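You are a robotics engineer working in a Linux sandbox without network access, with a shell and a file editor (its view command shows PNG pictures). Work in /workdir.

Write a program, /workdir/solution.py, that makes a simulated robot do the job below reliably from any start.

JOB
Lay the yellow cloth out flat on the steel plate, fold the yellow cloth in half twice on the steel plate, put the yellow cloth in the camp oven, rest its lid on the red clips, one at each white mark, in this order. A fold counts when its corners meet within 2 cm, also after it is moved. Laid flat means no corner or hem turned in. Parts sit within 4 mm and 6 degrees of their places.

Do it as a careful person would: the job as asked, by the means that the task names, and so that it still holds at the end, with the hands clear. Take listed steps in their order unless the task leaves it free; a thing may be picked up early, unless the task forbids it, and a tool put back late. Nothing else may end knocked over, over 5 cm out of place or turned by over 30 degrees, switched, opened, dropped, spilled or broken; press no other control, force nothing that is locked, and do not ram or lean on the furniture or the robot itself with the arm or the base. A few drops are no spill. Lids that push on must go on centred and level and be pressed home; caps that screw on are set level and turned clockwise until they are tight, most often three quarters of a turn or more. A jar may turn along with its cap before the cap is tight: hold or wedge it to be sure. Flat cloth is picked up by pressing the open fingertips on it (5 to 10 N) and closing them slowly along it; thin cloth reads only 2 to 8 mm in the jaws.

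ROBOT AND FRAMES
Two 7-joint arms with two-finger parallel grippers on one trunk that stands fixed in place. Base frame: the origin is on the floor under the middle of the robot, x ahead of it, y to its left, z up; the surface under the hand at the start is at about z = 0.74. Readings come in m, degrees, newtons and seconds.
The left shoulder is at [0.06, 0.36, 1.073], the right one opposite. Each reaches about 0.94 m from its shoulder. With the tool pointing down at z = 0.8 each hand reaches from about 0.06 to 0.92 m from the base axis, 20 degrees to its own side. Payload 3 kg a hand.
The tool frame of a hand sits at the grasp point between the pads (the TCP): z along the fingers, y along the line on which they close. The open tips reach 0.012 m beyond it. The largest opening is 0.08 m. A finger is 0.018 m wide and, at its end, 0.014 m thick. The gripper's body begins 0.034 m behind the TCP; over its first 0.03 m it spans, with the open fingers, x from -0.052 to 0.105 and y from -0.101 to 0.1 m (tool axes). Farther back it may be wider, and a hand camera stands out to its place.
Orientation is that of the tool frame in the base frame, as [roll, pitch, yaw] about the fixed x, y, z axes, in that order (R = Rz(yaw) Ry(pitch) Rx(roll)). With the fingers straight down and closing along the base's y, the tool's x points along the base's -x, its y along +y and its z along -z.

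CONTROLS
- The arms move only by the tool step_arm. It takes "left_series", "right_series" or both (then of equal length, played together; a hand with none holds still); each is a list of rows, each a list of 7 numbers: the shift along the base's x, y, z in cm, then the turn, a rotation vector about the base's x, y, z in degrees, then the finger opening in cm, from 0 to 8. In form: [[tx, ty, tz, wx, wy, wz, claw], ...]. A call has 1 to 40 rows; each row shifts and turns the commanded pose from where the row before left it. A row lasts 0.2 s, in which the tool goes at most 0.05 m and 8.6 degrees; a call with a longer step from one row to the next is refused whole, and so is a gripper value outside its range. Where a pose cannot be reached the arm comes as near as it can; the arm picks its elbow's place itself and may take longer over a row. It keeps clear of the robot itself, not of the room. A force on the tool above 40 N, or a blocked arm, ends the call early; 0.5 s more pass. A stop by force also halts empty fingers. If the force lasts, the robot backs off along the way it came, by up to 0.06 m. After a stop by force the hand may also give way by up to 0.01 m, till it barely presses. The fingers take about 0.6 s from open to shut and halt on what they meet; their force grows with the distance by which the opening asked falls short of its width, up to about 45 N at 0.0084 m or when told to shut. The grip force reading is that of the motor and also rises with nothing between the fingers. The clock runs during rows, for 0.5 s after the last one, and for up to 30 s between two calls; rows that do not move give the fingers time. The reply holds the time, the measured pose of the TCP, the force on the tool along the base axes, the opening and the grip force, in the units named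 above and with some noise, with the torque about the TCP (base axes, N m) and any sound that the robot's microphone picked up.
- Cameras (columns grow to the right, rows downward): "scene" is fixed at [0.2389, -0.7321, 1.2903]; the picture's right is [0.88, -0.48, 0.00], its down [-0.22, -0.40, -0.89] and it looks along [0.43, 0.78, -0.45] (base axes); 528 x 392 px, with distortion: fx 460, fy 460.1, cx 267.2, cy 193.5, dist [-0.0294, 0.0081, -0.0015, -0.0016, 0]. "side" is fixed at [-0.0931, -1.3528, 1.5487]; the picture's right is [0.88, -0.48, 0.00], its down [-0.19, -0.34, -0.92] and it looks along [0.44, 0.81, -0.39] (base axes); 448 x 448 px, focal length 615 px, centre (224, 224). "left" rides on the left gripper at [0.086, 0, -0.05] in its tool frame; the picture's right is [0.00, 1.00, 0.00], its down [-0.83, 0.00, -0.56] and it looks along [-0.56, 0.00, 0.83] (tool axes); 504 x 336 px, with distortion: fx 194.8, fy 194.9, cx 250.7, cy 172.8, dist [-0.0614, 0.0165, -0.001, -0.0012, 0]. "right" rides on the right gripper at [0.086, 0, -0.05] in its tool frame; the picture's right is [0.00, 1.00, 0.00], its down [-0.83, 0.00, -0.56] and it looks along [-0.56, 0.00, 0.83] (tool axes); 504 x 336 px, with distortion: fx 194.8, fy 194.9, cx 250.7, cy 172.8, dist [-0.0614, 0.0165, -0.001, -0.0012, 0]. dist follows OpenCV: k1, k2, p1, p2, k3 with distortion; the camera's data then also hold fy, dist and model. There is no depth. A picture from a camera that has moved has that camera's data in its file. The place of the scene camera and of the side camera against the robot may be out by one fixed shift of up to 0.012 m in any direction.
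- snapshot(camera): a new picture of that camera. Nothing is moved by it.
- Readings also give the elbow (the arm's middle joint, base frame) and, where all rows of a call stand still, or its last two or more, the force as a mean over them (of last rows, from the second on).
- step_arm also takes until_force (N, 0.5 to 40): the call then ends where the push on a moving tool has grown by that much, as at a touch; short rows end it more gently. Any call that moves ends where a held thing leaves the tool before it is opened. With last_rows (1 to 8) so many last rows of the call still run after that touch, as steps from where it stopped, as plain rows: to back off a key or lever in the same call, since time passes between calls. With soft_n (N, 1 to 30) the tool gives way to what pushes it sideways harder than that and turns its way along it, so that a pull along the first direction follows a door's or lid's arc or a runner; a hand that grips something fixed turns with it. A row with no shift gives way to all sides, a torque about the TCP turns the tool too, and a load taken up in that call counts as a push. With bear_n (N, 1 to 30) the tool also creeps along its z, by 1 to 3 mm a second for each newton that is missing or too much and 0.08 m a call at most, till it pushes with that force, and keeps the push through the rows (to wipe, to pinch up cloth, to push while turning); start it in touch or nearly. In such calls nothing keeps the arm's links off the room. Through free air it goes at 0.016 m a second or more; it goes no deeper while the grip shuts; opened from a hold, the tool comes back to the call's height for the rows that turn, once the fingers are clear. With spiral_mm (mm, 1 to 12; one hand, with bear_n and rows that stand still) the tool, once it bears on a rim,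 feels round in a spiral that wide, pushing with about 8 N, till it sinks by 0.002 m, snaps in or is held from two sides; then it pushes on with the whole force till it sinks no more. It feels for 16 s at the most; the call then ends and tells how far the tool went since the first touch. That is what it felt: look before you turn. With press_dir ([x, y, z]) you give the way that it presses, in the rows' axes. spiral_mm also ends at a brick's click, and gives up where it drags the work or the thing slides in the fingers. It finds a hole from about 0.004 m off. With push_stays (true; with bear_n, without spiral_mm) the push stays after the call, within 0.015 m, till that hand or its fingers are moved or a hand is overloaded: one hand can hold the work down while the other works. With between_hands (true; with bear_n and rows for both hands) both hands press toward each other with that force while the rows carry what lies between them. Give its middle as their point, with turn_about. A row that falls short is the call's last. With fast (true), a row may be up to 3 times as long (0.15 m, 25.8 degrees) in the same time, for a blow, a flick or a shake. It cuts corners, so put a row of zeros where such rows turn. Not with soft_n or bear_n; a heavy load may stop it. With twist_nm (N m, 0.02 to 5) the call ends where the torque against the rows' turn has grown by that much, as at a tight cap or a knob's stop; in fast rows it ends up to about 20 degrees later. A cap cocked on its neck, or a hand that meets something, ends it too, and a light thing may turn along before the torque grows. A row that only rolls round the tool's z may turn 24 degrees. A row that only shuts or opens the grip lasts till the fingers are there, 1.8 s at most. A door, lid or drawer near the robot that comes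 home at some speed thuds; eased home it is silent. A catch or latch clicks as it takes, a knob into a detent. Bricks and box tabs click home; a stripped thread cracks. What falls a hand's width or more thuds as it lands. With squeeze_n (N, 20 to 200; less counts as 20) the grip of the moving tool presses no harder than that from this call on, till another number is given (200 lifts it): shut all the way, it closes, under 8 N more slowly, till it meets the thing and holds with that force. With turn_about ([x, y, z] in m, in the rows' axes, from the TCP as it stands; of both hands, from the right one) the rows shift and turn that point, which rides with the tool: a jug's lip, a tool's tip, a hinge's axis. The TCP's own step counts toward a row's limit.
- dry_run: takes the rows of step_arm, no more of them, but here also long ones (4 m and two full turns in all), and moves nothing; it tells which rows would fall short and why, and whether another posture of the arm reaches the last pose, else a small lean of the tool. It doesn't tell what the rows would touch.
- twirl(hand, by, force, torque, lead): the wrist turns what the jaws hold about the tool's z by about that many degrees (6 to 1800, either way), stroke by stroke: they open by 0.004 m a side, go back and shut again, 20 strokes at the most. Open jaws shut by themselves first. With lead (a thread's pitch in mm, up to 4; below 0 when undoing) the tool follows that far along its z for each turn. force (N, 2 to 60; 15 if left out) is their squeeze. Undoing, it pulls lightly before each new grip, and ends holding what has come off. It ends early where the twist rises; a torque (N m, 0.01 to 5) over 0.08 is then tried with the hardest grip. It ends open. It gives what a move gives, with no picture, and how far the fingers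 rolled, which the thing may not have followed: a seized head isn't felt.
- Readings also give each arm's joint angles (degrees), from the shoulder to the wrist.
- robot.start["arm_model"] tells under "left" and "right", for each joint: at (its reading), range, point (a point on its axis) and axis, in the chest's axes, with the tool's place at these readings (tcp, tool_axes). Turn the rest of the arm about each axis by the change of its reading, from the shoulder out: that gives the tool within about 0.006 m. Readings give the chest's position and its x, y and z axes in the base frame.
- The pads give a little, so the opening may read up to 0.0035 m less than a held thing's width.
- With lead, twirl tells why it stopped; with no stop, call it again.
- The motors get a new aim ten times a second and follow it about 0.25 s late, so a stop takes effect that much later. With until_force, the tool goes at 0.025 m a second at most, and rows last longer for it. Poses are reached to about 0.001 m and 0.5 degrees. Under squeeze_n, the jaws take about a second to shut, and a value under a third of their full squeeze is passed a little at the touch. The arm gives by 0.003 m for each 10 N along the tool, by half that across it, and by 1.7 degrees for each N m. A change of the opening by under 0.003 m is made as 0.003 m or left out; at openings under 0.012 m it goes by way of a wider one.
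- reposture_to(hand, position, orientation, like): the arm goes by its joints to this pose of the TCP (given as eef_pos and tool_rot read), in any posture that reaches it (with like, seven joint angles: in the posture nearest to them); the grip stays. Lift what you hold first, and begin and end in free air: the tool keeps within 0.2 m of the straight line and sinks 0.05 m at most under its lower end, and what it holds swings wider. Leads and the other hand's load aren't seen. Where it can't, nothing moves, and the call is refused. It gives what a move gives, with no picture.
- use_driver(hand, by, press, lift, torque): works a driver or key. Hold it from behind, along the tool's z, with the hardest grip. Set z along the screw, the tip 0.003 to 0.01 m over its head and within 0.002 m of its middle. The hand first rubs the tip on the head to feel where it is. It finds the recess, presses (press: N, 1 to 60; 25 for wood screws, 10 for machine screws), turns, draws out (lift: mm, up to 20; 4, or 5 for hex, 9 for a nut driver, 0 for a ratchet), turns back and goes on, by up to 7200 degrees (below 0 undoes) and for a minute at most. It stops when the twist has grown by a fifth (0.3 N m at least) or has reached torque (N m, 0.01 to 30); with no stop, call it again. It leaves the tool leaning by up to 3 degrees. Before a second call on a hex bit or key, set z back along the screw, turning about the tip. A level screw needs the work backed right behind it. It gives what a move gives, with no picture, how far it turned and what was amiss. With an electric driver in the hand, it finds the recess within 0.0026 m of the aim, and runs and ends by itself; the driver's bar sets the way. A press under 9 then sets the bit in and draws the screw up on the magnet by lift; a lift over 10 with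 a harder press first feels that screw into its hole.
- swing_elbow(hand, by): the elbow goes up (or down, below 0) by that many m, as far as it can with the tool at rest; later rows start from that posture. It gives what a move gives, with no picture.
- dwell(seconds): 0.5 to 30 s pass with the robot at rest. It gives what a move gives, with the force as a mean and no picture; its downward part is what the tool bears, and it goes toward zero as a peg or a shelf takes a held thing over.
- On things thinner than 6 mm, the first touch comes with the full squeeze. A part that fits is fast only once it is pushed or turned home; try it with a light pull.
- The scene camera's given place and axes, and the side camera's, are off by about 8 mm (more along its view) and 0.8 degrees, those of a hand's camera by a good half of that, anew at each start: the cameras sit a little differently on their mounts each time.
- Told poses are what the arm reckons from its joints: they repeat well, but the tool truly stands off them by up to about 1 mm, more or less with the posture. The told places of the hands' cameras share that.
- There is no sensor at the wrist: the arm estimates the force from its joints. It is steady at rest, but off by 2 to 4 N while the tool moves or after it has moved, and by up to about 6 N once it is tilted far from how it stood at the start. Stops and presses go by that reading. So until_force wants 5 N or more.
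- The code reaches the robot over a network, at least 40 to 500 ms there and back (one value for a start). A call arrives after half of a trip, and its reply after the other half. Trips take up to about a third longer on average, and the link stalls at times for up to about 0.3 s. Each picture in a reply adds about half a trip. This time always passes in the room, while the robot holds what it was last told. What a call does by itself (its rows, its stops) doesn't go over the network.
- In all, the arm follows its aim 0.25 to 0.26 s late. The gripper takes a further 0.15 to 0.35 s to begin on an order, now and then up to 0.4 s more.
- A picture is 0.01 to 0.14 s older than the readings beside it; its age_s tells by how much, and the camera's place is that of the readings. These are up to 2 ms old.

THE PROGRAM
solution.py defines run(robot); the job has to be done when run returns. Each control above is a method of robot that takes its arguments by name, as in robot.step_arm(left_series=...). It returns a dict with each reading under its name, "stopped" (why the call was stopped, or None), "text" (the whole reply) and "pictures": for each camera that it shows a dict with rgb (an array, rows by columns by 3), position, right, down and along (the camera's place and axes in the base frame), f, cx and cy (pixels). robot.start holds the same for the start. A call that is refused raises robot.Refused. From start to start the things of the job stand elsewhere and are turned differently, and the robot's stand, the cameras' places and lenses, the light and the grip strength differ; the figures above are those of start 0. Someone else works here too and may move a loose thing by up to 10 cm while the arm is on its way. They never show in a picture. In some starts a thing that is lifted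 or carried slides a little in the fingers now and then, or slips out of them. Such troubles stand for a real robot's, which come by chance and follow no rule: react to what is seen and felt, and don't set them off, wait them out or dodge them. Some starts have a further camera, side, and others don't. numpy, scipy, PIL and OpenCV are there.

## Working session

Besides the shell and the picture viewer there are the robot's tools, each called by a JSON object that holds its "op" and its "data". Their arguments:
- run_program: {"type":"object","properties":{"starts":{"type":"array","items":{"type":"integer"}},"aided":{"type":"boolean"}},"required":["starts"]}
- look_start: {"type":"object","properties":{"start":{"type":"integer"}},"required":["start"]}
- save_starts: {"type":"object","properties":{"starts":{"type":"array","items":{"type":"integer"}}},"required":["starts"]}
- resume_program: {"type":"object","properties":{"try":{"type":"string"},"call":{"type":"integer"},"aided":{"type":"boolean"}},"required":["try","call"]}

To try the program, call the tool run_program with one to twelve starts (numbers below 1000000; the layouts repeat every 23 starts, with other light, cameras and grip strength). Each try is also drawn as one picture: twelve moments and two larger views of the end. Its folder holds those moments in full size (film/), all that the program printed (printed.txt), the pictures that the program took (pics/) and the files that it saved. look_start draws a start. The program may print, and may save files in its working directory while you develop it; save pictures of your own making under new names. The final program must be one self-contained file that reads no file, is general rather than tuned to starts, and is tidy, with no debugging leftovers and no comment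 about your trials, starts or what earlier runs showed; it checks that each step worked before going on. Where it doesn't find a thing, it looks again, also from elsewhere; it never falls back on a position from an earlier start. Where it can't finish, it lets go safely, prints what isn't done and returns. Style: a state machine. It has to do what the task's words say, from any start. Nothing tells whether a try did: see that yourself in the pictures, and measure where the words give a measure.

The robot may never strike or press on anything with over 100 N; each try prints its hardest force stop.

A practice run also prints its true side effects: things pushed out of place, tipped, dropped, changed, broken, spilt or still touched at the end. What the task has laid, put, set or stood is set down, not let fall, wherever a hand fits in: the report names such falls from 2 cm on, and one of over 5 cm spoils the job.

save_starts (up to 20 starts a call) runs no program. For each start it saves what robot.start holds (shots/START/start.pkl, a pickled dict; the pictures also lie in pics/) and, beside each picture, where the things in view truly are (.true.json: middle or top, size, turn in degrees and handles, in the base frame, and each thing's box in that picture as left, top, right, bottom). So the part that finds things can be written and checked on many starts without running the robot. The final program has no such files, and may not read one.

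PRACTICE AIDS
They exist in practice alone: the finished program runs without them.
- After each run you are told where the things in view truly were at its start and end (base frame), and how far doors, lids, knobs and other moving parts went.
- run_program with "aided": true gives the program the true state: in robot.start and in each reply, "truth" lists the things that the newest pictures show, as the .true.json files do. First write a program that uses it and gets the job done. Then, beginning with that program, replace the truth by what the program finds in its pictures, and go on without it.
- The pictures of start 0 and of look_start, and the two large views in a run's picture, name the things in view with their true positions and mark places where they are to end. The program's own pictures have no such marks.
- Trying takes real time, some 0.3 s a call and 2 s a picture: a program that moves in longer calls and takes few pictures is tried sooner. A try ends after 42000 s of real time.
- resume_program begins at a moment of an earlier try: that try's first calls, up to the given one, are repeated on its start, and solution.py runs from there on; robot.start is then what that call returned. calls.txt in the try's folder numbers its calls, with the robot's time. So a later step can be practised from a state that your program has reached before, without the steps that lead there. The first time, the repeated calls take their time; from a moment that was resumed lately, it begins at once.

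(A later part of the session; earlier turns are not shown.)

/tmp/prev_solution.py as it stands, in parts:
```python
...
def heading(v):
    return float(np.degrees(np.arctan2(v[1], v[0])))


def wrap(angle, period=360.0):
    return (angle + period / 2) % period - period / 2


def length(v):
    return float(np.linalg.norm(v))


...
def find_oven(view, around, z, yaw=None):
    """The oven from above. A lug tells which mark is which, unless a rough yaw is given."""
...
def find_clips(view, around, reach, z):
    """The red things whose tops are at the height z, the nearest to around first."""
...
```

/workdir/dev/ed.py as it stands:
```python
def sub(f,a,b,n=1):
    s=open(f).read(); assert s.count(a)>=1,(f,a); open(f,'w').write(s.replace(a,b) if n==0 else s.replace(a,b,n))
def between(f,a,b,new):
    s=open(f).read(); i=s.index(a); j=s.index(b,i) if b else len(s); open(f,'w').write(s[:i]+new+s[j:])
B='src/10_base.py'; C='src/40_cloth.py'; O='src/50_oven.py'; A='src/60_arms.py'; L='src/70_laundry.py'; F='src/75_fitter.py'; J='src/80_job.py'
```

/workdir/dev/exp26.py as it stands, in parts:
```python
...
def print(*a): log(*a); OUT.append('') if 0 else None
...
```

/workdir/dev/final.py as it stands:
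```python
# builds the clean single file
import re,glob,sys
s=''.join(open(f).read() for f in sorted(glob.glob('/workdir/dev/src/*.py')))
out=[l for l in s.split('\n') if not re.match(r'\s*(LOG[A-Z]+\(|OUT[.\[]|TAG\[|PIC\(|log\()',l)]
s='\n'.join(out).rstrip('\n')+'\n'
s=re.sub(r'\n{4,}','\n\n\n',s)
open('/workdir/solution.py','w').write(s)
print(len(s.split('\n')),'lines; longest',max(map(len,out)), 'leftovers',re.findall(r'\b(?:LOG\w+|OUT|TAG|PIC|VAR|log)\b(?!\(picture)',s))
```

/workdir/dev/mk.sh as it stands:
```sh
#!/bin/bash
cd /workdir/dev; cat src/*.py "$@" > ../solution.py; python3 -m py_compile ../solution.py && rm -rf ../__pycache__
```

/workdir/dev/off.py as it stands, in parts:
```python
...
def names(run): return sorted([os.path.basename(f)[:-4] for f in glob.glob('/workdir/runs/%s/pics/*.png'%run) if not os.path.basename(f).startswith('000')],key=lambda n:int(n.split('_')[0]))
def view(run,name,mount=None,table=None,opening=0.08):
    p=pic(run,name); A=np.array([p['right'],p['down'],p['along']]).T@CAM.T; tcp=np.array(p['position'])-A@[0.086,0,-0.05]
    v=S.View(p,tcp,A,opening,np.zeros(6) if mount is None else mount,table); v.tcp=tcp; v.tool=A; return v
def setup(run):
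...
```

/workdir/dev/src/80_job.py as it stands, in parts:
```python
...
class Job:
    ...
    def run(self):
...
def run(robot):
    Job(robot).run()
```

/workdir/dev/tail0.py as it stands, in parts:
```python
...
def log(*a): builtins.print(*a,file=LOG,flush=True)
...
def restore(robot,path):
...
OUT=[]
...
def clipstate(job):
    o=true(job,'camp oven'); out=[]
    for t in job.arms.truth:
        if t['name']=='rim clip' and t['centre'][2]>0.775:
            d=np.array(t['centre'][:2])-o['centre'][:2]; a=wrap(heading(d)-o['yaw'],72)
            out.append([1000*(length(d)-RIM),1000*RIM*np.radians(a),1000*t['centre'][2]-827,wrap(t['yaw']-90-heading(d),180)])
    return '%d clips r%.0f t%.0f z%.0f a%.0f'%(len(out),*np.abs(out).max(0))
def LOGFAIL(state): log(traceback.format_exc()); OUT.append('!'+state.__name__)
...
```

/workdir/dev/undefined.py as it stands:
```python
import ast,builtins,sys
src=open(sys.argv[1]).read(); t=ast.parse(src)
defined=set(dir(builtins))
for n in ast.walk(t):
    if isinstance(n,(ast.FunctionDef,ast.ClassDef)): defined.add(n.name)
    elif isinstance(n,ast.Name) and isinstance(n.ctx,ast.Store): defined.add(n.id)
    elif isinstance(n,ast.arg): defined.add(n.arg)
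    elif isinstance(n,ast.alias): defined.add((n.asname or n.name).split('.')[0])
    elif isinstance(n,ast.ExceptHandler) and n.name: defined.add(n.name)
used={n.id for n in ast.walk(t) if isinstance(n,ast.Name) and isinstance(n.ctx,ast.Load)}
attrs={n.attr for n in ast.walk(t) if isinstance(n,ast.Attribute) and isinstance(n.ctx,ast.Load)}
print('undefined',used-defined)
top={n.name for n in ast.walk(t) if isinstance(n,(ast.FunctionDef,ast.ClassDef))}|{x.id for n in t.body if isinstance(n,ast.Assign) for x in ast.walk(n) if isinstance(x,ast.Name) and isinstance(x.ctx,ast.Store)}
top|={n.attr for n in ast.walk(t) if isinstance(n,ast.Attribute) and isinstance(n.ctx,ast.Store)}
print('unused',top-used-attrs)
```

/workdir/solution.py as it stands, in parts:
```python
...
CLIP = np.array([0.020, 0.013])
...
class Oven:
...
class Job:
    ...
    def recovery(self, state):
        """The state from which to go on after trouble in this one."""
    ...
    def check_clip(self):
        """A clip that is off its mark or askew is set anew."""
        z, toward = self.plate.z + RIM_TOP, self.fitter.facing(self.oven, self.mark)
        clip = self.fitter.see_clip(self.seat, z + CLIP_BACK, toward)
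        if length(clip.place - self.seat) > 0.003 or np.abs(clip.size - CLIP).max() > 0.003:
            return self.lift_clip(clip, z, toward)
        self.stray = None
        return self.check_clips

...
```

View /tmp/ver.png

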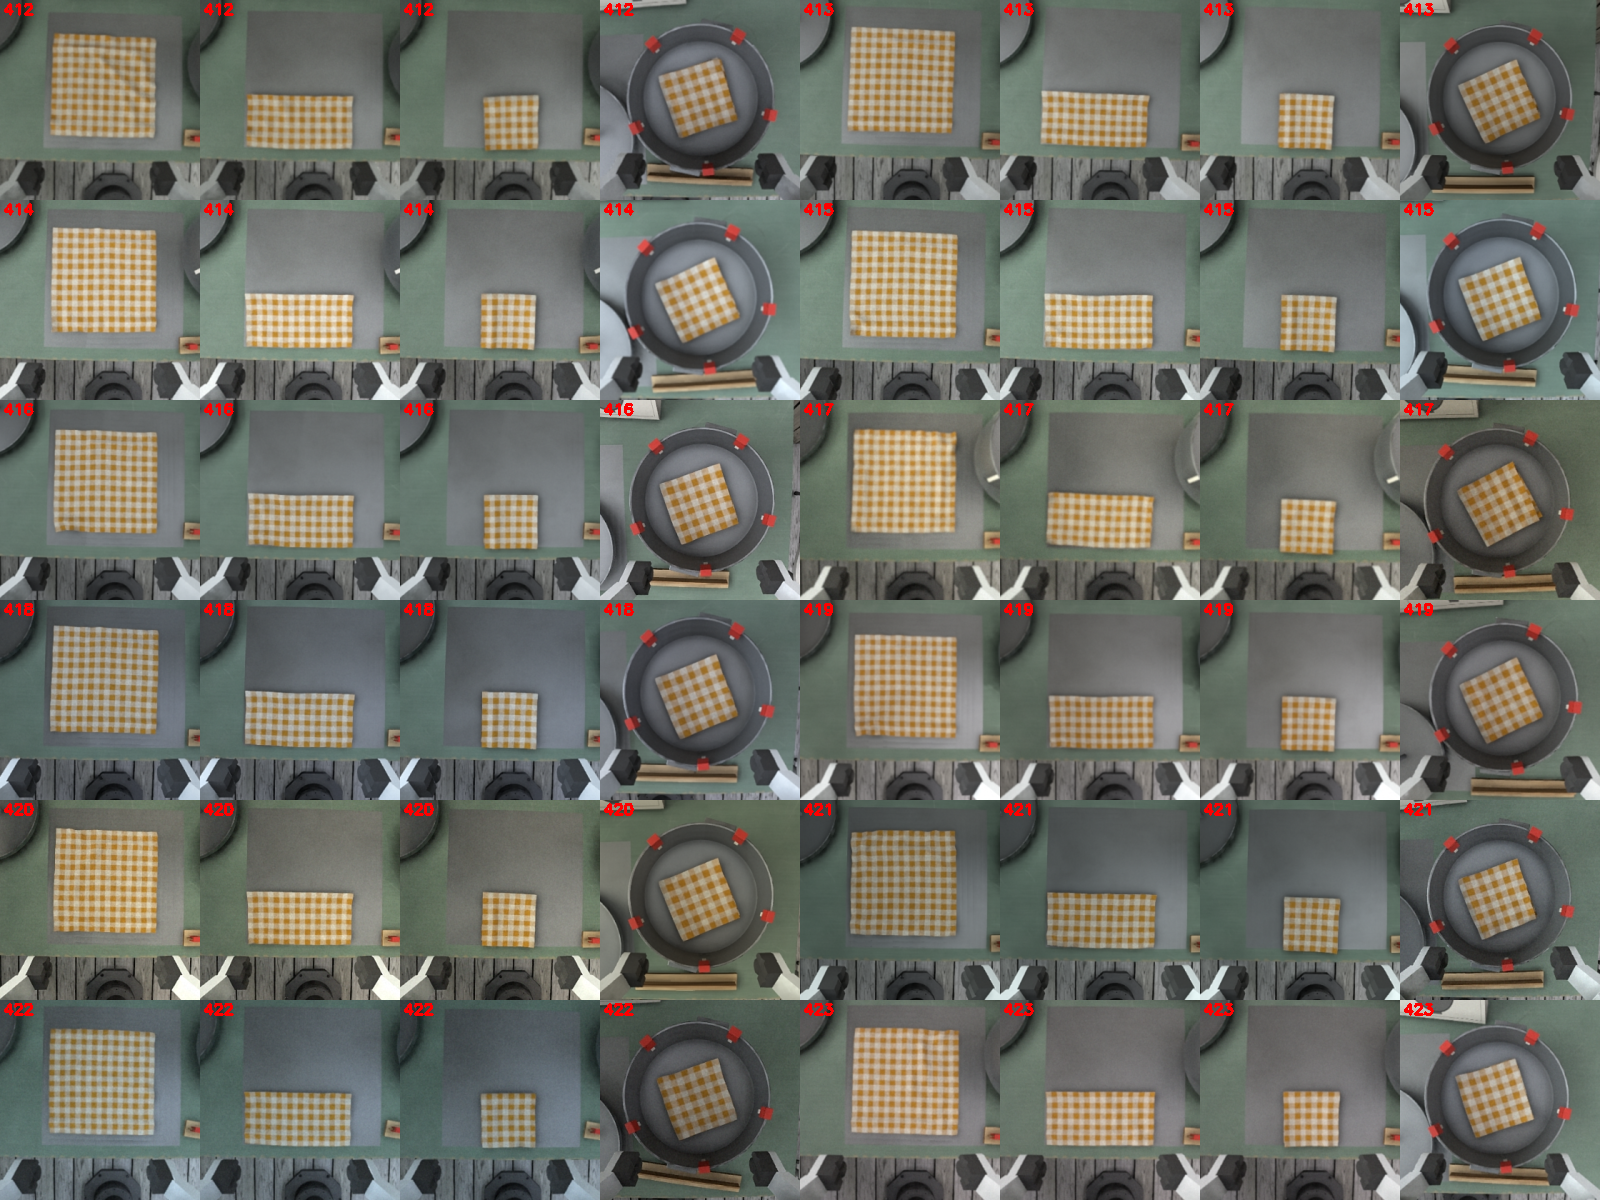

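```bash
cd /workdir/dev; cat > t_cy.py <<'EOF'
from off import *
from multiprocessing import Pool
def one(run):
    m,pl,tab=setup(run); out=[]; ov=None
    for n in names(run)[8:]:
        if 'right' not in n: continue
        try:
            v=view(run,n,m['right'],tab['right'],0.032); top=pl.z+S.RIM_TOP+S.CLIP_BACK
            if v.place[2]>1.0:
                ov=S.find_oven(v,v.place[:2]+[0.02,0] if ov is None else ov.centre,pl.z,-100); continue
            if ov is None or abs(v.place[2]-top-S.CLOSE_UP)>0.004: continue
            cl=S.find_clips(v,v.place[:2],0.035,top)
            if cl and S.length(cl[0].place-v.place[:2])<0.008:
                c=cl[0]; mk=S.heading(c.place-ov.centre); out.append('%s %.0f:%+.1f'%(n[:-6],mk,S.wrap(c.yaw-90-mk,180)))
        except Exception as e: pass
    return run[-3:]+'  '+' | '.join(out)
if __name__=='__main__':
    with Pool(2) as p:
        for r in p.map(one,sys.argv[1:]): print(r)
EOF
python3 t_cy.py $(for k in $(seq 412 423); do echo 178_start$k; done) $(for k in 400 401 402 403 404 405 407 408 409 410 411; do echo 175_start$k; done); sed -n '/def take_lid/,$p' src/75_fitter.py; grep -h '^OUT' ../runs/1{34,44,46,67}_start*/log.txt | grep -o '[0-9] clips.*' | sort | uniq -c | sort -k7 | awk '{print $NF}' | sort | uniq -c
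```

```text
412  725 -31:-1.1 | 758 41:+1.4 | 791 -103:+0.5 | 824 114:+0.1 | 859 -174:-0.9
413  
414  352 -27:-0.5 | 386 46:-0.8 | 418 -98:+4.8 | 450 117:-1.0 | 481 -172:+0.4
415  399 -100:-2.0
416  364 -33:-0.5 | 397 39:+0.6 | 432 -105:+0.1 | 472 111:-0.6
417  
418  368 -31:-0.7 | 399 41:+0.7 | 429 -103:+0.5 | 464 113:-0.9 | 496 -175:+1.0
419  424 -23:-1.3 | 455 48:-0.3 | 487 -96:+0.1 | 519 120:+0.5 | 551 -168:+0.1
420  369 -33:-1.4 | 434 -105:+1.0 | 465 110:+1.3
421  
422  482 -31:-0.5 | 515 41:+0.5 | 562 -103:+0.3 | 596 114:-0.6 | 630 -174:-0.1
423  
400  871 -29:+0.4 | 902 43:+1.9 | 935 -100:+0.9 | 968 116:-1.7 | 1000 -172:+1.1
401  367 -25:-1.9 | 401 46:+0.2 | 434 -97:-1.7 | 468 118:+0.9 | 504 -170:+0.8
402  377 -31:-0.6 | 410 40:+0.6 | 445 -102:-0.5 | 476 113:+0.4 | 510 -174:+0.2
403  1816 -35:-0.5 | 1846 37:+0.3 | 1881 -107:-0.5 | 1917 109:+0.3 | 1946 -179:+0.3
404  935 -34:+1.5 | 969 38:+1.2 | 1001 -105:+1.5 | 1036 113:-0.4 | 1067 -175:+0.7
405  364 -30:+2.0 | 401 40:-0.2 | 452 -104:+0.0 | 484 112:+1.9
407  498 -30:-1.5 | 531 41:+0.8 | 566 -102:-0.5 | 599 113:+1.1 | 630 -174:-0.5
408  1341 -30:-0.5 | 1402 -101:+0.4
409  
410  
411  
    def take_lid(self, hand, lid):
        arms = self.arms
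        arms.travel(self.lid_grip(hand, lid, 0.07, 5))
        arms.arrive(self.lid_grip(hand, lid, 0.035), within=0.001)
        if arms.move(self.lid_grip(hand, lid), step=0.005, until_force=10):
            raise Trouble('the fingers met the lid too soon')
        arms.work((hand,), [0, 0, 0])
        self.check_lid(hand)

    def carry_lid(self, hand, goal):
        """Take the held lid to where the Lid goal says and lower it; returns how far above that it comes to rest."""
        arms, now, aim = self.arms, self.arms.tcp(hand), self.lid_grip(hand, goal, 0.013)[hand]
        yaw = attitude(hand, arms.axes(hand))[2]
        axes = tool(yaw + wrap(goal.yaw - yaw, 180))
        high = max(now[2], aim.place[2] - 0.013)
        high += 0.025 if high > self.z + LID_SEAT else 0.015
        arms.move({hand: Pose(at(now, high))}, step=0.008)
        arms.move({hand: Pose(at(aim.place, high), axes)}, step=0.02, turn=5)
        arms.arrive({hand: Pose(aim.place, axes)}, within=0.001, step=0.006)
        self.check_lid(hand)
        arms.move({hand: Pose(arms.tcp(hand) - 0.02 * UP)}, step=0.002, until_force=8)
        return arms.tcp(hand)[2] - aim.place[2] + 0.013

    def leave_lid(self, hand):
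        self.arms.work((hand,), [2, 3, 4, 5])
        self.arms.move({hand: Pose(self.arms.tcp(hand) + 0.06 * UP)}, step=0.02)

    def check_lid(self, hand):
        if not 0.008 < self.arms.width(hand) < 0.016:
            raise Slipped('the handle of the lid is not in the fingers')


      4 a0
     13 a1
      2 a2
      1 a5
```

```bash
cd /workdir/dev; cp ../solution.py /workdir/dev/solution_178.py; cat > e13.py <<'EOF'
from ed import *
sub(J,"""        if length(clip.place - self.seat) > 0.003 or np.abs(clip.size - CLIP).max() > 0.003:
""","""        askew = abs(wrap(clip.yaw + 90 - toward, 180)) > 3.5 or np.abs(clip.size - CLIP).max() > 0.003
        if askew or length(clip.place - self.seat) > 0.003:
""")
EOF
python3 e13.py; cat > exp49.py <<'EOF'
def run(robot):
    job=restore(robot,'175_start406'); job.done=4; job.oven=Oven(np.array([0.803,-0.214]),-101); job.oven_drawn=True; job.clips_place=np.array([0.622,-0.218])
    real=job.fitter.set_clip; n=[0]
    def skew(place,seat,toward,grip): n[0]+=1; return real(place,seat,toward+(7 if n[0]==1 else 0),grip)
    job.fitter.set_clip=skew; state=job.check_clips
    try:
        for k in range(8):
            job.visits[state.__name__]+=1; TAG[0]=state.__name__; OUT.append(state.__name__)
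            try: state=state()
            except Trouble as t: LOGFAIL(state); print(t); state=job.recovery(state)
            if TAG[0]=='check_clip': job.arms.truth=robot.snapshot(camera='scene')['truth']; OUT.append(clipstate(job))
            if state==job.check_clips: break
    except Exception: log(traceback.format_exc()); OUT.append('CRASH')
    print(*OUT)
EOF
./mk.sh tail0.py exp49.py
```

```text
(no output)
```

{"op": "resume_program", "data": {"try": "175_start406", "call": 294, "aided": true}}

```text
start 406: the program ran to its end; ended at 678 s after 47 calls; force stops 0; side effects: none; picture: runs/179_start406/film.png
truly, at the start (base frame, m): yellow cloth middle [0.676, 0.537, 0.759], its own corners [[0.672, 0.545, 0.741], [0.682, 0.451, 0.746], [0.697, 0.455, 0.763], [0.602, 0.611, 0.741]], 29% lying open; steel plate top [0.765, 0.085, 0.74], turned -90.0 degrees; oven top [0.831, -0.201, 0.766], turned -82.0 degrees; camp oven middle [0.831, -0.201, 0.786], turned -82.0 degrees; rim clip middle [0.615, -0.111, 0.76], turned -86.0 degrees; rim clip middle [0.618, -0.165, 0.76], turned -86.0 degrees; rim clip middle [0.622, -0.218, 0.76], turned -86.0 degrees; rim clip middle [0.626, -0.272, 0.76], turned -86.0 degrees; rim clip middle [0.63, -0.326, 0.76], turned -86.0 degrees; camp oven lid middle [0.917, 0.45, 0.766], turned -80.0 degrees; clip board middle [0.622, -0.218, 0.752], turned -86.0 degrees
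truly, at the end (base frame, m): yellow cloth middle [0.795, -0.22, 0.772], its own corners [[0.768, -0.305, 0.772], [0.776, -0.306, 0.77], [0.776, -0.312, 0.768], [0.774, -0.31, 0.767]], 26% lying open; steel plate top [0.765, 0.085, 0.74], turned -90.0 degrees; oven top [0.803, -0.215, 0.766], turned -101.0 degrees; camp oven middle [0.803, -0.215, 0.786], turned -101.0 degrees; rim clip middle [0.615, -0.111, 0.76], turned -86.0 degrees; rim clip middle [0.618, -0.165, 0.76], turned -86.0 degrees; rim clip middle [0.622, -0.218, 0.76], turned -86.0 degrees; rim clip middle [0.626, -0.272, 0.76], turned -86.0 degrees; rim clip middle [0.915, -0.277, 0.827], turned -120.0 degrees; camp oven lid middle [0.917, 0.45, 0.766], turned -80.0 degrees; clip board middle [0.622, -0.218, 0.752], turned -86.0 degrees; pan wax tin middle [0.873, -0.355, 0.607], turned -90.0 degrees; soap bar middle [0.965, -0.355, 0.607], turned -90.0 degrees; care kit board middle [0.965, -0.355, 0.594], turned -90.0 degrees; scouring stone middle [1.061, -0.355, 0.607], turned -90.0 degrees; camp oven leaflet middle [1.127, 0.025, 0.873], turned -90.0 degrees
check_clips take_clip set_clip 0 check_clip /1.5 1 clips r1 t2 z20 a6 set_clip 0 check_clip /1.3 1 clips r0 t0 z0 a1
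```

```bash
cd /workdir/dev; python3 final.py; python3 undefined.py ../solution.py; diff solution_178.py ../solution.py
```

```text
2284 lines; longest 142 leftovers ['log']
undefined set()
unused {'__init__'}
2159c2159,2160
<         if length(clip.place - self.seat) > 0.003 or np.abs(clip.size - CLIP).max() > 0.003:
---
>         askew = abs(wrap(clip.yaw + 90 - toward, 180)) > 3.5 or np.abs(clip.size - CLIP).max() > 0.003
>         if askew or length(clip.place - self.seat) > 0.003:
```

{"op": "run_program", "data": {"starts": [424,425,426,427,428,429,430,431,432,433,434,435], "aided": false}}

```text
start 424: the program ran to its end; ended at 4624 s after 2231 calls; force stops 0; side effects: none; picture: runs/180_start424/film.png
truly, at the start (base frame, m): yellow cloth middle [0.676, 0.537, 0.759], its own corners [[0.671, 0.546, 0.741], [0.682, 0.451, 0.746], [0.697, 0.456, 0.763], [0.602, 0.611, 0.741]], 29% lying open; steel plate top [0.765, 0.085, 0.74], turned -90.0 degrees; oven top [0.812, -0.21, 0.766], turned -86.0 degrees; camp oven middle [0.812, -0.21, 0.786], turned -86.0 degrees; rim clip middle [0.613, -0.129, 0.76], turned -90.0 degrees; rim clip middle [0.613, -0.183, 0.76], turned -90.0 degrees; rim clip middle [0.613, -0.237, 0.76], turned -90.0 degrees; rim clip middle [0.613, -0.291, 0.76], turned -90.0 degrees; rim clip middle [0.613, -0.345, 0.76], turned -90.0 degrees; camp oven lid middle [0.922, 0.451, 0.766], turned -77.0 degrees; clip board middle [0.613, -0.237, 0.752], turned -90.0 degrees
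truly, at the end (base frame, m): yellow cloth middle [0.795, -0.214, 0.771], its own corners [[0.871, -0.262, 0.771], [0.878, -0.252, 0.769], [0.882, -0.25, 0.767], [0.873, -0.252, 0.778]], 27% lying open; steel plate top [0.765, 0.085, 0.74], turned -90.0 degrees; camp oven middle [0.79, -0.216, 0.786], turned -99.0 degrees; rim clip middle [0.664, -0.237, 0.827], turned -81.0 degrees; rim clip middle [0.731, -0.104, 0.827], turned -154.0 degrees; rim clip middle [0.77, -0.342, 0.827], turned 171.0 degrees; rim clip middle [0.88, -0.125, 0.827], turned -44.0 degrees; rim clip middle [0.903, -0.274, 0.827], turned -117.0 degrees; camp oven lid middle [0.79, -0.216, 0.855], turned -99.0 degrees; clip board middle [0.613, -0.237, 0.752], turned -90.0 degrees
hang: too little of the cloth is in the fingers
hang: a hand lost its hold
fetch_lid: a hand lost its hold
The job is done.

start 425: the program ran to its end; ended at 888 s after 547 calls; force stops 0; side effects: none; picture: runs/180_start425/film.png
truly, at the start (base frame, m): yellow cloth middle [0.676, 0.537, 0.759], its own corners [[0.672, 0.545, 0.741], [0.682, 0.451, 0.746], [0.697, 0.455, 0.763], [0.602, 0.611, 0.741]], 29% lying open; steel plate top [0.765, 0.085, 0.74], turned -90.0 degrees; oven top [0.811, -0.261, 0.766], turned -90.0 degrees; camp oven middle [0.811, -0.261, 0.786], turned -90.0 degrees; rim clip middle [0.617, -0.127, 0.76], turned -97.0 degrees; rim clip middle [0.61, -0.181, 0.76], turned -97.0 degrees; rim clip middle [0.603, -0.234, 0.76], turned -97.0 degrees; rim clip middle [0.596, -0.288, 0.76], turned -97.0 degrees; rim clip middle [0.589, -0.342, 0.76], turned -97.0 degrees; camp oven lid middle [0.919, 0.459, 0.766], turned -94.0 degrees; clip board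 middle [0.603, -0.234, 0.752], turned -97.0 degrees
truly, at the end (base frame, m): yellow cloth middle [0.784, -0.266, 0.771], its own corners [[0.75, -0.353, 0.772], [0.744, -0.347, 0.769], [0.743, -0.349, 0.767], [0.741, -0.348, 0.774]], 26% lying open; steel plate top [0.765, 0.085, 0.74], turned -90.0 degrees; oven top [0.791, -0.264, 0.766], turned -103.0 degrees; camp oven middle [0.791, -0.264, 0.786], turned -103.0 degrees; rim clip middle [0.664, -0.275, 0.827], turned -86.0 degrees; rim clip middle [0.741, -0.146, 0.827], turned -155.0 degrees; rim clip middle [0.762, -0.388, 0.827], turned 167.0 degrees; rim clip middle [0.888, -0.181, 0.827], turned -49.0 degrees; rim clip middle [0.9, -0.33, 0.827], turned -121.0 degrees; camp oven lid middle [0.791, -0.264, 0.855], turned -103.0 degrees; clip board middle [0.603, -0.234, 0.752], turned -97.0 degrees
The job is done.

start 426: the program ran to its end; ended at 916 s after 569 calls; force stops 0; side effects: none; picture: runs/180_start426/film.png
truly, at the start (base frame, m): yellow cloth middle [0.676, 0.537, 0.759], its own corners [[0.672, 0.545, 0.741], [0.682, 0.451, 0.746], [0.697, 0.455, 0.763], [0.602, 0.611, 0.741]], 29% lying open; steel plate top [0.765, 0.085, 0.74], turned -90.0 degrees; oven top [0.817, -0.255, 0.766], turned -98.0 degrees; camp oven middle [0.817, -0.255, 0.786], turned -98.0 degrees; rim clip middle [0.587, -0.128, 0.76], turned -86.0 degrees; rim clip middle [0.591, -0.182, 0.76], turned -86.0 degrees; rim clip middle [0.595, -0.236, 0.76], turned -86.0 degrees; rim clip middle [0.599, -0.289, 0.76], turned -86.0 degrees; rim clip middle [0.603, -0.343, 0.76], turned -86.0 degrees; camp oven lid middle [0.934, 0.462, 0.766], turned -73.0 degrees; clip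 board middle [0.595, -0.236, 0.752], turned -86.0 degrees
truly, at the end (base frame, m): yellow cloth middle [0.802, -0.26, 0.771], its own corners [[0.768, -0.343, 0.775], [0.767, -0.343, 0.772], [0.761, -0.344, 0.769], [0.76, -0.341, 0.775]], 26% lying open; steel plate top [0.765, 0.085, 0.74], turned -90.0 degrees; camp oven middle [0.807, -0.258, 0.786], turned -102.0 degrees; rim clip middle [0.68, -0.272, 0.827], turned -84.0 degrees; rim clip middle [0.755, -0.141, 0.827], turned -156.0 degrees; rim clip middle [0.781, -0.383, 0.827], turned 168.0 degrees; rim clip middle [0.903, -0.174, 0.827], turned -48.0 degrees; rim clip middle [0.917, -0.324, 0.827], turned -121.0 degrees; camp oven lid middle [0.808, -0.258, 0.855], turned -102.0 degrees; clip board middle [0.595, -0.236, 0.752], turned -86.0 degrees
fetch_lid: a hand lost its hold
The job is done.

start 427: the program ran to its end; ended at 864 s after 570 calls; force stops 0; side effects: none; picture: runs/180_start427/film.png
truly, at the start (base frame, m): yellow cloth middle [0.676, 0.537, 0.759], its own corners [[0.671, 0.546, 0.741], [0.682, 0.451, 0.746], [0.697, 0.456, 0.763], [0.602, 0.611, 0.741]], 29% lying open; steel plate top [0.765, 0.085, 0.74], turned -90.0 degrees; oven top [0.81, -0.257, 0.766], turned -94.0 degrees; camp oven middle [0.81, -0.257, 0.786], turned -94.0 degrees; rim clip middle [0.605, -0.111, 0.76], turned -90.0 degrees; rim clip middle [0.605, -0.165, 0.76], turned -90.0 degrees; rim clip middle [0.605, -0.219, 0.76], turned -90.0 degrees; rim clip middle [0.605, -0.273, 0.76], turned -90.0 degrees; rim clip middle [0.605, -0.327, 0.76], turned -90.0 degrees; camp oven lid middle [0.943, 0.469, 0.766], turned -90.0 degrees; clip board middle [0.605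, -0.219, 0.752], turned -90.0 degrees
truly, at the end (base frame, m): yellow cloth middle [0.791, -0.27, 0.77], its own corners [[0.758, -0.355, 0.768], [0.754, -0.353, 0.767], [0.752, -0.354, 0.77], [0.758, -0.356, 0.77]], 27% lying open; steel plate top [0.765, 0.085, 0.74], turned -90.0 degrees; oven top [0.798, -0.263, 0.766], turned -104.0 degrees; camp oven middle [0.798, -0.263, 0.786], turned -104.0 degrees; rim clip middle [0.671, -0.274, 0.827], turned -86.0 degrees; rim clip middle [0.749, -0.146, 0.827], turned -158.0 degrees; rim clip middle [0.766, -0.387, 0.827], turned 166.0 degrees; rim clip middle [0.897, -0.183, 0.827], turned -51.0 degrees; rim clip middle [0.906, -0.333, 0.827], turned -122.0 degrees; camp oven lid middle [0.799, -0.263, 0.855], turned -104.0 degrees; clip board middle [0.605, -0.219, 0.752], turned -90.0 degrees
The job is done.

start 428: the program ran to its end; ended at 873 s after 524 calls; force stops 0; side effects: none; picture: runs/180_start428/film.png
truly, at the start (base frame, m): yellow cloth middle [0.676, 0.537, 0.759], its own corners [[0.672, 0.545, 0.741], [0.682, 0.451, 0.746], [0.697, 0.455, 0.763], [0.602, 0.611, 0.741]], 29% lying open; steel plate top [0.765, 0.085, 0.74], turned -90.0 degrees; oven top [0.819, -0.235, 0.766], turned -89.0 degrees; camp oven middle [0.819, -0.235, 0.786], turned -89.0 degrees; rim clip middle [0.623, -0.123, 0.76], turned -93.0 degrees; rim clip middle [0.62, -0.176, 0.76], turned -93.0 degrees; rim clip middle [0.617, -0.23, 0.76], turned -93.0 degrees; rim clip middle [0.615, -0.284, 0.76], turned -93.0 degrees; rim clip middle [0.612, -0.338, 0.76], turned -93.0 degrees; camp oven lid middle [0.929, 0.455, 0.766], turned -92.0 degrees; clip board middle [0.617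, -0.23, 0.752], turned -93.0 degrees
truly, at the end (base frame, m): yellow cloth middle [0.796, -0.247, 0.77], its own corners [[0.76, -0.331, 0.771], [0.77, -0.332, 0.771], [0.767, -0.334, 0.77], [0.764, -0.334, 0.767]], 27% lying open; steel plate top [0.765, 0.085, 0.74], turned -90.0 degrees; camp oven middle [0.8, -0.239, 0.786], turned -102.0 degrees; rim clip middle [0.673, -0.253, 0.827], turned -85.0 degrees; rim clip middle [0.748, -0.122, 0.827], turned -155.0 degrees; rim clip middle [0.775, -0.364, 0.827], turned 168.0 degrees; rim clip middle [0.896, -0.155, 0.827], turned -47.0 degrees; rim clip middle [0.911, -0.303, 0.827], turned -119.0 degrees; camp oven lid middle [0.801, -0.24, 0.855], turned -102.0 degrees; clip board middle [0.617, -0.23, 0.752], turned -93.0 degrees
The job is done.

start 429: the program ran to its end; ended at 1505 s after 854 calls; force stops 0; side effects: none; picture: runs/180_start429/film.png
truly, at the start (base frame, m): yellow cloth middle [0.676, 0.537, 0.759], its own corners [[0.672, 0.545, 0.741], [0.682, 0.451, 0.746], [0.697, 0.455, 0.763], [0.602, 0.611, 0.741]], 29% lying open; steel plate top [0.765, 0.085, 0.74], turned -90.0 degrees; oven top [0.831, -0.201, 0.766], turned -82.0 degrees; camp oven middle [0.831, -0.201, 0.786], turned -82.0 degrees; rim clip middle [0.615, -0.111, 0.76], turned -86.0 degrees; rim clip middle [0.618, -0.165, 0.76], turned -86.0 degrees; rim clip middle [0.622, -0.218, 0.76], turned -86.0 degrees; rim clip middle [0.626, -0.272, 0.76], turned -86.0 degrees; rim clip middle [0.63, -0.326, 0.76], turned -86.0 degrees; camp oven lid middle [0.917, 0.45, 0.766], turned -80.0 degrees; clip board middle [0.622, -0.218, 0.752], turned -86.0 degrees
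truly, at the end (base frame, m): yellow cloth middle [0.795, -0.212, 0.771], its own corners [[0.773, -0.301, 0.767], [0.762, -0.295, 0.767], [0.762, -0.3, 0.771], [0.765, -0.3, 0.767]], 26% lying open; steel plate top [0.765, 0.085, 0.74], turned -90.0 degrees; camp oven middle [0.801, -0.211, 0.786], turned -100.0 degrees; rim clip middle [0.674, -0.23, 0.827], turned -82.0 degrees; rim clip middle [0.745, -0.096, 0.827], turned -153.0 degrees; rim clip middle [0.779, -0.336, 0.827], turned 170.0 degrees; rim clip middle [0.894, -0.123, 0.827], turned -46.0 degrees; rim clip middle [0.915, -0.27, 0.827], turned -118.0 degrees; camp oven lid middle [0.801, -0.212, 0.855], turned -100.0 degrees; clip board middle [0.622, -0.218, 0.752], turned -86.0 degrees
spread: a hand lost its hold
fold_again: the fingers do not hold just the two layers
The job is done.

start 430: the program ran to its end; ended at 3101 s after 1584 calls; force stops 0; side effects: none; picture: runs/180_start430/film.png
truly, at the start (base frame, m): yellow cloth middle [0.676, 0.537, 0.759], its own corners [[0.671, 0.546, 0.741], [0.682, 0.451, 0.746], [0.697, 0.456, 0.763], [0.602, 0.611, 0.741]], 29% lying open; steel plate top [0.765, 0.085, 0.74], turned -90.0 degrees; oven top [0.821, -0.274, 0.766], turned -89.0 degrees; camp oven middle [0.821, -0.274, 0.786], turned -89.0 degrees; rim clip middle [0.62, -0.116, 0.76], turned -88.0 degrees; rim clip middle [0.622, -0.17, 0.76], turned -88.0 degrees; rim clip middle [0.624, -0.224, 0.76], turned -88.0 degrees; rim clip middle [0.626, -0.278, 0.76], turned -88.0 degrees; rim clip middle [0.628, -0.332, 0.76], turned -88.0 degrees; camp oven lid middle [0.933, 0.465, 0.766], turned -87.0 degrees; clip board middle [0.624, -0.224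, 0.752], turned -88.0 degrees
truly, at the end (base frame, m): yellow cloth middle [0.803, -0.277, 0.771], its own corners [[0.876, -0.329, 0.77], [0.878, -0.328, 0.771], [0.882, -0.326, 0.778], [0.881, -0.324, 0.767]], 26% lying open; steel plate top [0.765, 0.085, 0.74], turned -90.0 degrees; camp oven middle [0.796, -0.281, 0.786], turned -104.0 degrees; rim clip middle [0.669, -0.292, 0.827], turned -86.0 degrees; rim clip middle [0.765, -0.405, 0.827], turned 166.0 degrees; camp oven lid middle [0.797, -0.281, 0.855], turned -104.0 degrees; clip board middle [0.624, -0.224, 0.752], turned -88.0 degrees
hang: the cloth is not in the fingers
fetch_lid: a hand lost its hold
The job is done.

start 431: the program ran to its end; ended at 1084 s after 604 calls; force stops 0; side effects: none; picture: runs/180_start431/film.png
truly, at the start (base frame, m): yellow cloth middle [0.676, 0.537, 0.759], its own corners [[0.672, 0.545, 0.741], [0.682, 0.451, 0.746], [0.697, 0.455, 0.763], [0.602, 0.611, 0.741]], 29% lying open; steel plate top [0.765, 0.085, 0.74], turned -90.0 degrees; oven top [0.828, -0.233, 0.766], turned -83.0 degrees; camp oven middle [0.828, -0.233, 0.786], turned -83.0 degrees; rim clip middle [0.603, -0.116, 0.76], turned -84.0 degrees; rim clip middle [0.609, -0.17, 0.76], turned -84.0 degrees; rim clip middle [0.615, -0.223, 0.76], turned -84.0 degrees; rim clip middle [0.621, -0.277, 0.76], turned -84.0 degrees; rim clip middle [0.627, -0.331, 0.76], turned -84.0 degrees; camp oven lid middle [0.952, 0.46, 0.766], turned -106.0 degrees; clip board middle [0.615, -0.223, 0.752], turned -84.0 degrees
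truly, at the end (base frame, m): yellow cloth middle [0.794, -0.244, 0.77], its own corners [[0.759, -0.328, 0.769], [0.76, -0.329, 0.772], [0.755, -0.328, 0.773], [0.755, -0.329, 0.767]], 26% lying open; steel plate top [0.765, 0.085, 0.74], turned -90.0 degrees; camp oven middle [0.798, -0.241, 0.786], turned -102.0 degrees; rim clip middle [0.671, -0.255, 0.827], turned -84.0 degrees; rim clip middle [0.746, -0.124, 0.827], turned -156.0 degrees; rim clip middle [0.771, -0.365, 0.827], turned 169.0 degrees; rim clip middle [0.893, -0.156, 0.827], turned -48.0 degrees; rim clip middle [0.908, -0.305, 0.827], turned -120.0 degrees; camp oven lid middle [0.798, -0.241, 0.855], turned -102.0 degrees; clip board middle [0.615, -0.223, 0.752], turned -84.0 degrees
The job is done.

start 432: the program ran to its end; ended at 793 s after 518 calls; force stops 0; side effects: none; picture: runs/180_start432/film.png
truly, at the start (base frame, m): yellow cloth middle [0.676, 0.537, 0.759], its own corners [[0.672, 0.545, 0.741], [0.682, 0.451, 0.746], [0.697, 0.455, 0.763], [0.602, 0.611, 0.741]], 29% lying open; steel plate top [0.765, 0.085, 0.74], turned -90.0 degrees; oven top [0.819, -0.227, 0.766], turned -99.0 degrees; camp oven middle [0.819, -0.227, 0.786], turned -99.0 degrees; rim clip middle [0.599, -0.128, 0.76], turned -90.0 degrees; rim clip middle [0.598, -0.182, 0.76], turned -90.0 degrees; rim clip middle [0.598, -0.236, 0.76], turned -90.0 degrees; rim clip middle [0.598, -0.29, 0.76], turned -90.0 degrees; rim clip middle [0.598, -0.344, 0.76], turned -90.0 degrees; camp oven lid middle [0.933, 0.456, 0.766], turned -83.0 degrees; clip board middle [0.598, -0.236, 0.752], turned -90.0 degrees
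truly, at the end (base frame, m): yellow cloth middle [0.796, -0.229, 0.77], its own corners [[0.76, -0.317, 0.771], [0.764, -0.316, 0.769], [0.765, -0.314, 0.768], [0.761, -0.313, 0.767]], 27% lying open; steel plate top [0.765, 0.085, 0.74], turned -90.0 degrees; camp oven middle [0.804, -0.227, 0.786], turned -99.0 degrees; rim clip middle [0.677, -0.246, 0.827], turned -81.0 degrees; rim clip middle [0.746, -0.113, 0.827], turned -152.0 degrees; rim clip middle [0.784, -0.353, 0.827], turned 171.0 degrees; rim clip middle [0.893, -0.136, 0.827], turned -45.0 degrees; rim clip middle [0.918, -0.285, 0.827], turned -115.0 degrees; camp oven lid middle [0.803, -0.226, 0.855], turned -99.0 degrees; clip board middle [0.598, -0.236, 0.752], turned -90.0 degrees
truly, parts that move: brown mailer right front ear turns from 90 (shut) to 0 (open) degrees: -0 at the start, -0 to -0 on the way, -0 at the end; brown mailer front wall turns from 90 (shut) to 0 (open) degrees: 0 at the start, 0 to 0 on the way, 0 at the end
The job is done.

start 433: the program ran to its end; ended at 1135 s after 673 calls; force stops 0; side effects: none; picture: runs/180_start433/film.png
truly, at the start (base frame, m): yellow cloth middle [0.676, 0.537, 0.759], its own corners [[0.671, 0.546, 0.741], [0.682, 0.451, 0.746], [0.697, 0.456, 0.763], [0.602, 0.611, 0.741]], 29% lying open; steel plate top [0.765, 0.085, 0.74], turned -90.0 degrees; oven top [0.843, -0.196, 0.766], turned -85.0 degrees; camp oven middle [0.843, -0.196, 0.786], turned -85.0 degrees; rim clip middle [0.621, -0.13, 0.76], turned -96.0 degrees; rim clip middle [0.615, -0.184, 0.76], turned -96.0 degrees; rim clip middle [0.609, -0.238, 0.76], turned -96.0 degrees; rim clip middle [0.603, -0.291, 0.76], turned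 -96.0 degrees; rim clip middle [0.597, -0.345, 0.76], turned -96.0 degrees; camp oven lid middle [0.91, 0.461, 0.766], turned -97.0 degrees; clip board middle [0.609, -0.238, 0.752], turned -96.0 degrees
truly, at the end (base frame, m): yellow cloth middle [0.802, -0.213, 0.77], its own corners [[0.773, -0.298, 0.768], [0.775, -0.301, 0.772], [0.768, -0.3, 0.772], [0.769, -0.298, 0.767]], 27% lying open; steel plate top [0.765, 0.085, 0.74], turned -90.0 degrees; camp oven middle [0.807, -0.208, 0.786], turned -100.0 degrees; rim clip middle [0.68, -0.225, 0.827], turned -82.0 degrees; rim clip middle [0.752, -0.093, 0.827], turned -154.0 degrees; rim clip middle [0.785, -0.333, 0.827], turned 170.0 degrees; rim clip middle [0.898, -0.118, 0.827], turned -46.0 degrees; rim clip middle [0.919, -0.267, 0.827], turned -119.0 degrees; camp oven lid middle [0.806, -0.207, 0.855], turned -100.0 degrees; clip board middle [0.61, -0.236, 0.752], turned -96.0 degrees
The job is done.

start 434: the program ran to its end; ended at 1302 s after 664 calls; force stops 0; side effects: none; picture: runs/180_start434/film.png
truly, at the start (base frame, m): yellow cloth middle [0.676, 0.537, 0.759], its own corners [[0.671, 0.546, 0.741], [0.682, 0.451, 0.746], [0.697, 0.456, 0.763], [0.602, 0.611, 0.741]], 29% lying open; steel plate top [0.765, 0.085, 0.74], turned -90.0 degrees; oven top [0.816, -0.201, 0.766], turned -81.0 degrees; camp oven middle [0.816, -0.201, 0.786], turned -81.0 degrees; rim clip middle [0.605, -0.128, 0.76], turned -89.0 degrees; rim clip middle [0.605, -0.182, 0.76], turned -89.0 degrees; rim clip middle [0.606, -0.236, 0.76], turned -89.0 degrees; rim clip middle [0.607, -0.29, 0.76], turned -89.0 degrees; rim clip middle [0.608, -0.344, 0.76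], turned -89.0 degrees; camp oven lid middle [0.924, 0.457, 0.766], turned -85.0 degrees; clip board middle [0.606, -0.236, 0.752], turned -89.0 degrees
truly, at the end (base frame, m): yellow cloth middle [0.786, -0.209, 0.773], its own corners [[0.769, -0.298, 0.767], [0.764, -0.295, 0.774], [0.773, -0.3, 0.772], [0.77, -0.297, 0.77]], 25% lying open; steel plate top [0.765, 0.085, 0.74], turned -90.0 degrees; camp oven middle [0.789, -0.205, 0.786], turned -98.0 degrees; rim clip middle [0.663, -0.227, 0.827], turned -81.0 degrees; rim clip middle [0.729, -0.092, 0.827], turned -152.0 degrees; rim clip middle [0.773, -0.332, 0.827], turned 174.0 degrees; rim clip middle [0.878, -0.114, 0.827], turned -44.0 degrees; rim clip middle [0.905, -0.26, 0.827], turned -115.0 degrees; camp oven lid middle [0.79, -0.206, 0.855], turned -98.0 degrees; clip board middle [0.606, -0.236, 0.752], turned -89.0 degrees
spread: a hand lost its hold
The job is done.

start 435: the program ran to its end; ended at 941 s after 519 calls; force stops 0; side effects: none; picture: runs/180_start435/film.png
truly, at the start (base frame, m): yellow cloth middle [0.676, 0.537, 0.759], its own corners [[0.671, 0.546, 0.741], [0.682, 0.451, 0.746], [0.697, 0.456, 0.763], [0.602, 0.611, 0.741]], 29% lying open; steel plate top [0.765, 0.085, 0.74], turned -90.0 degrees; oven top [0.805, -0.227, 0.766], turned -91.0 degrees; camp oven middle [0.805, -0.227, 0.786], turned -91.0 degrees; rim clip middle [0.615, -0.127, 0.76], turned -93.0 degrees; rim clip middle [0.612, -0.181, 0.76], turned -93.0 degrees; rim clip middle [0.609, -0.235, 0.76], turned -93.0 degrees; rim clip middle [0.607, -0.289, 0.76], turned -93.0 degrees; rim clip middle [0.604, -0.342, 0.76], turned -93.0 degrees; camp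 oven lid middle [0.949, 0.467, 0.766], turned -82.0 degrees; clip board middle [0.609, -0.235, 0.752], turned -93.0 degrees
truly, at the end (base frame, m): yellow cloth middle [0.788, -0.234, 0.77], its own corners [[0.752, -0.32, 0.771], [0.758, -0.319, 0.77], [0.755, -0.319, 0.769], [0.749, -0.318, 0.767]], 26% lying open; steel plate top [0.765, 0.085, 0.74], turned -90.0 degrees; oven top [0.793, -0.232, 0.766], turned -101.0 degrees; camp oven middle [0.793, -0.232, 0.786], turned -101.0 degrees; rim clip middle [0.666, -0.247, 0.827], turned -84.0 degrees; rim clip middle [0.739, -0.116, 0.827], turned -155.0 degrees; rim clip middle [0.768, -0.357, 0.827], turned 169.0 degrees; rim clip middle [0.887, -0.146, 0.827], turned -47.0 degrees; rim clip middle [0.904, -0.294, 0.827], turned -119.0 degrees; camp oven lid middle [0.793, -0.232, 0.855], turned -101.0 degrees; clip board middle [0.609, -0.235, 0.752], turned -93.0 degrees
The job is done.
```

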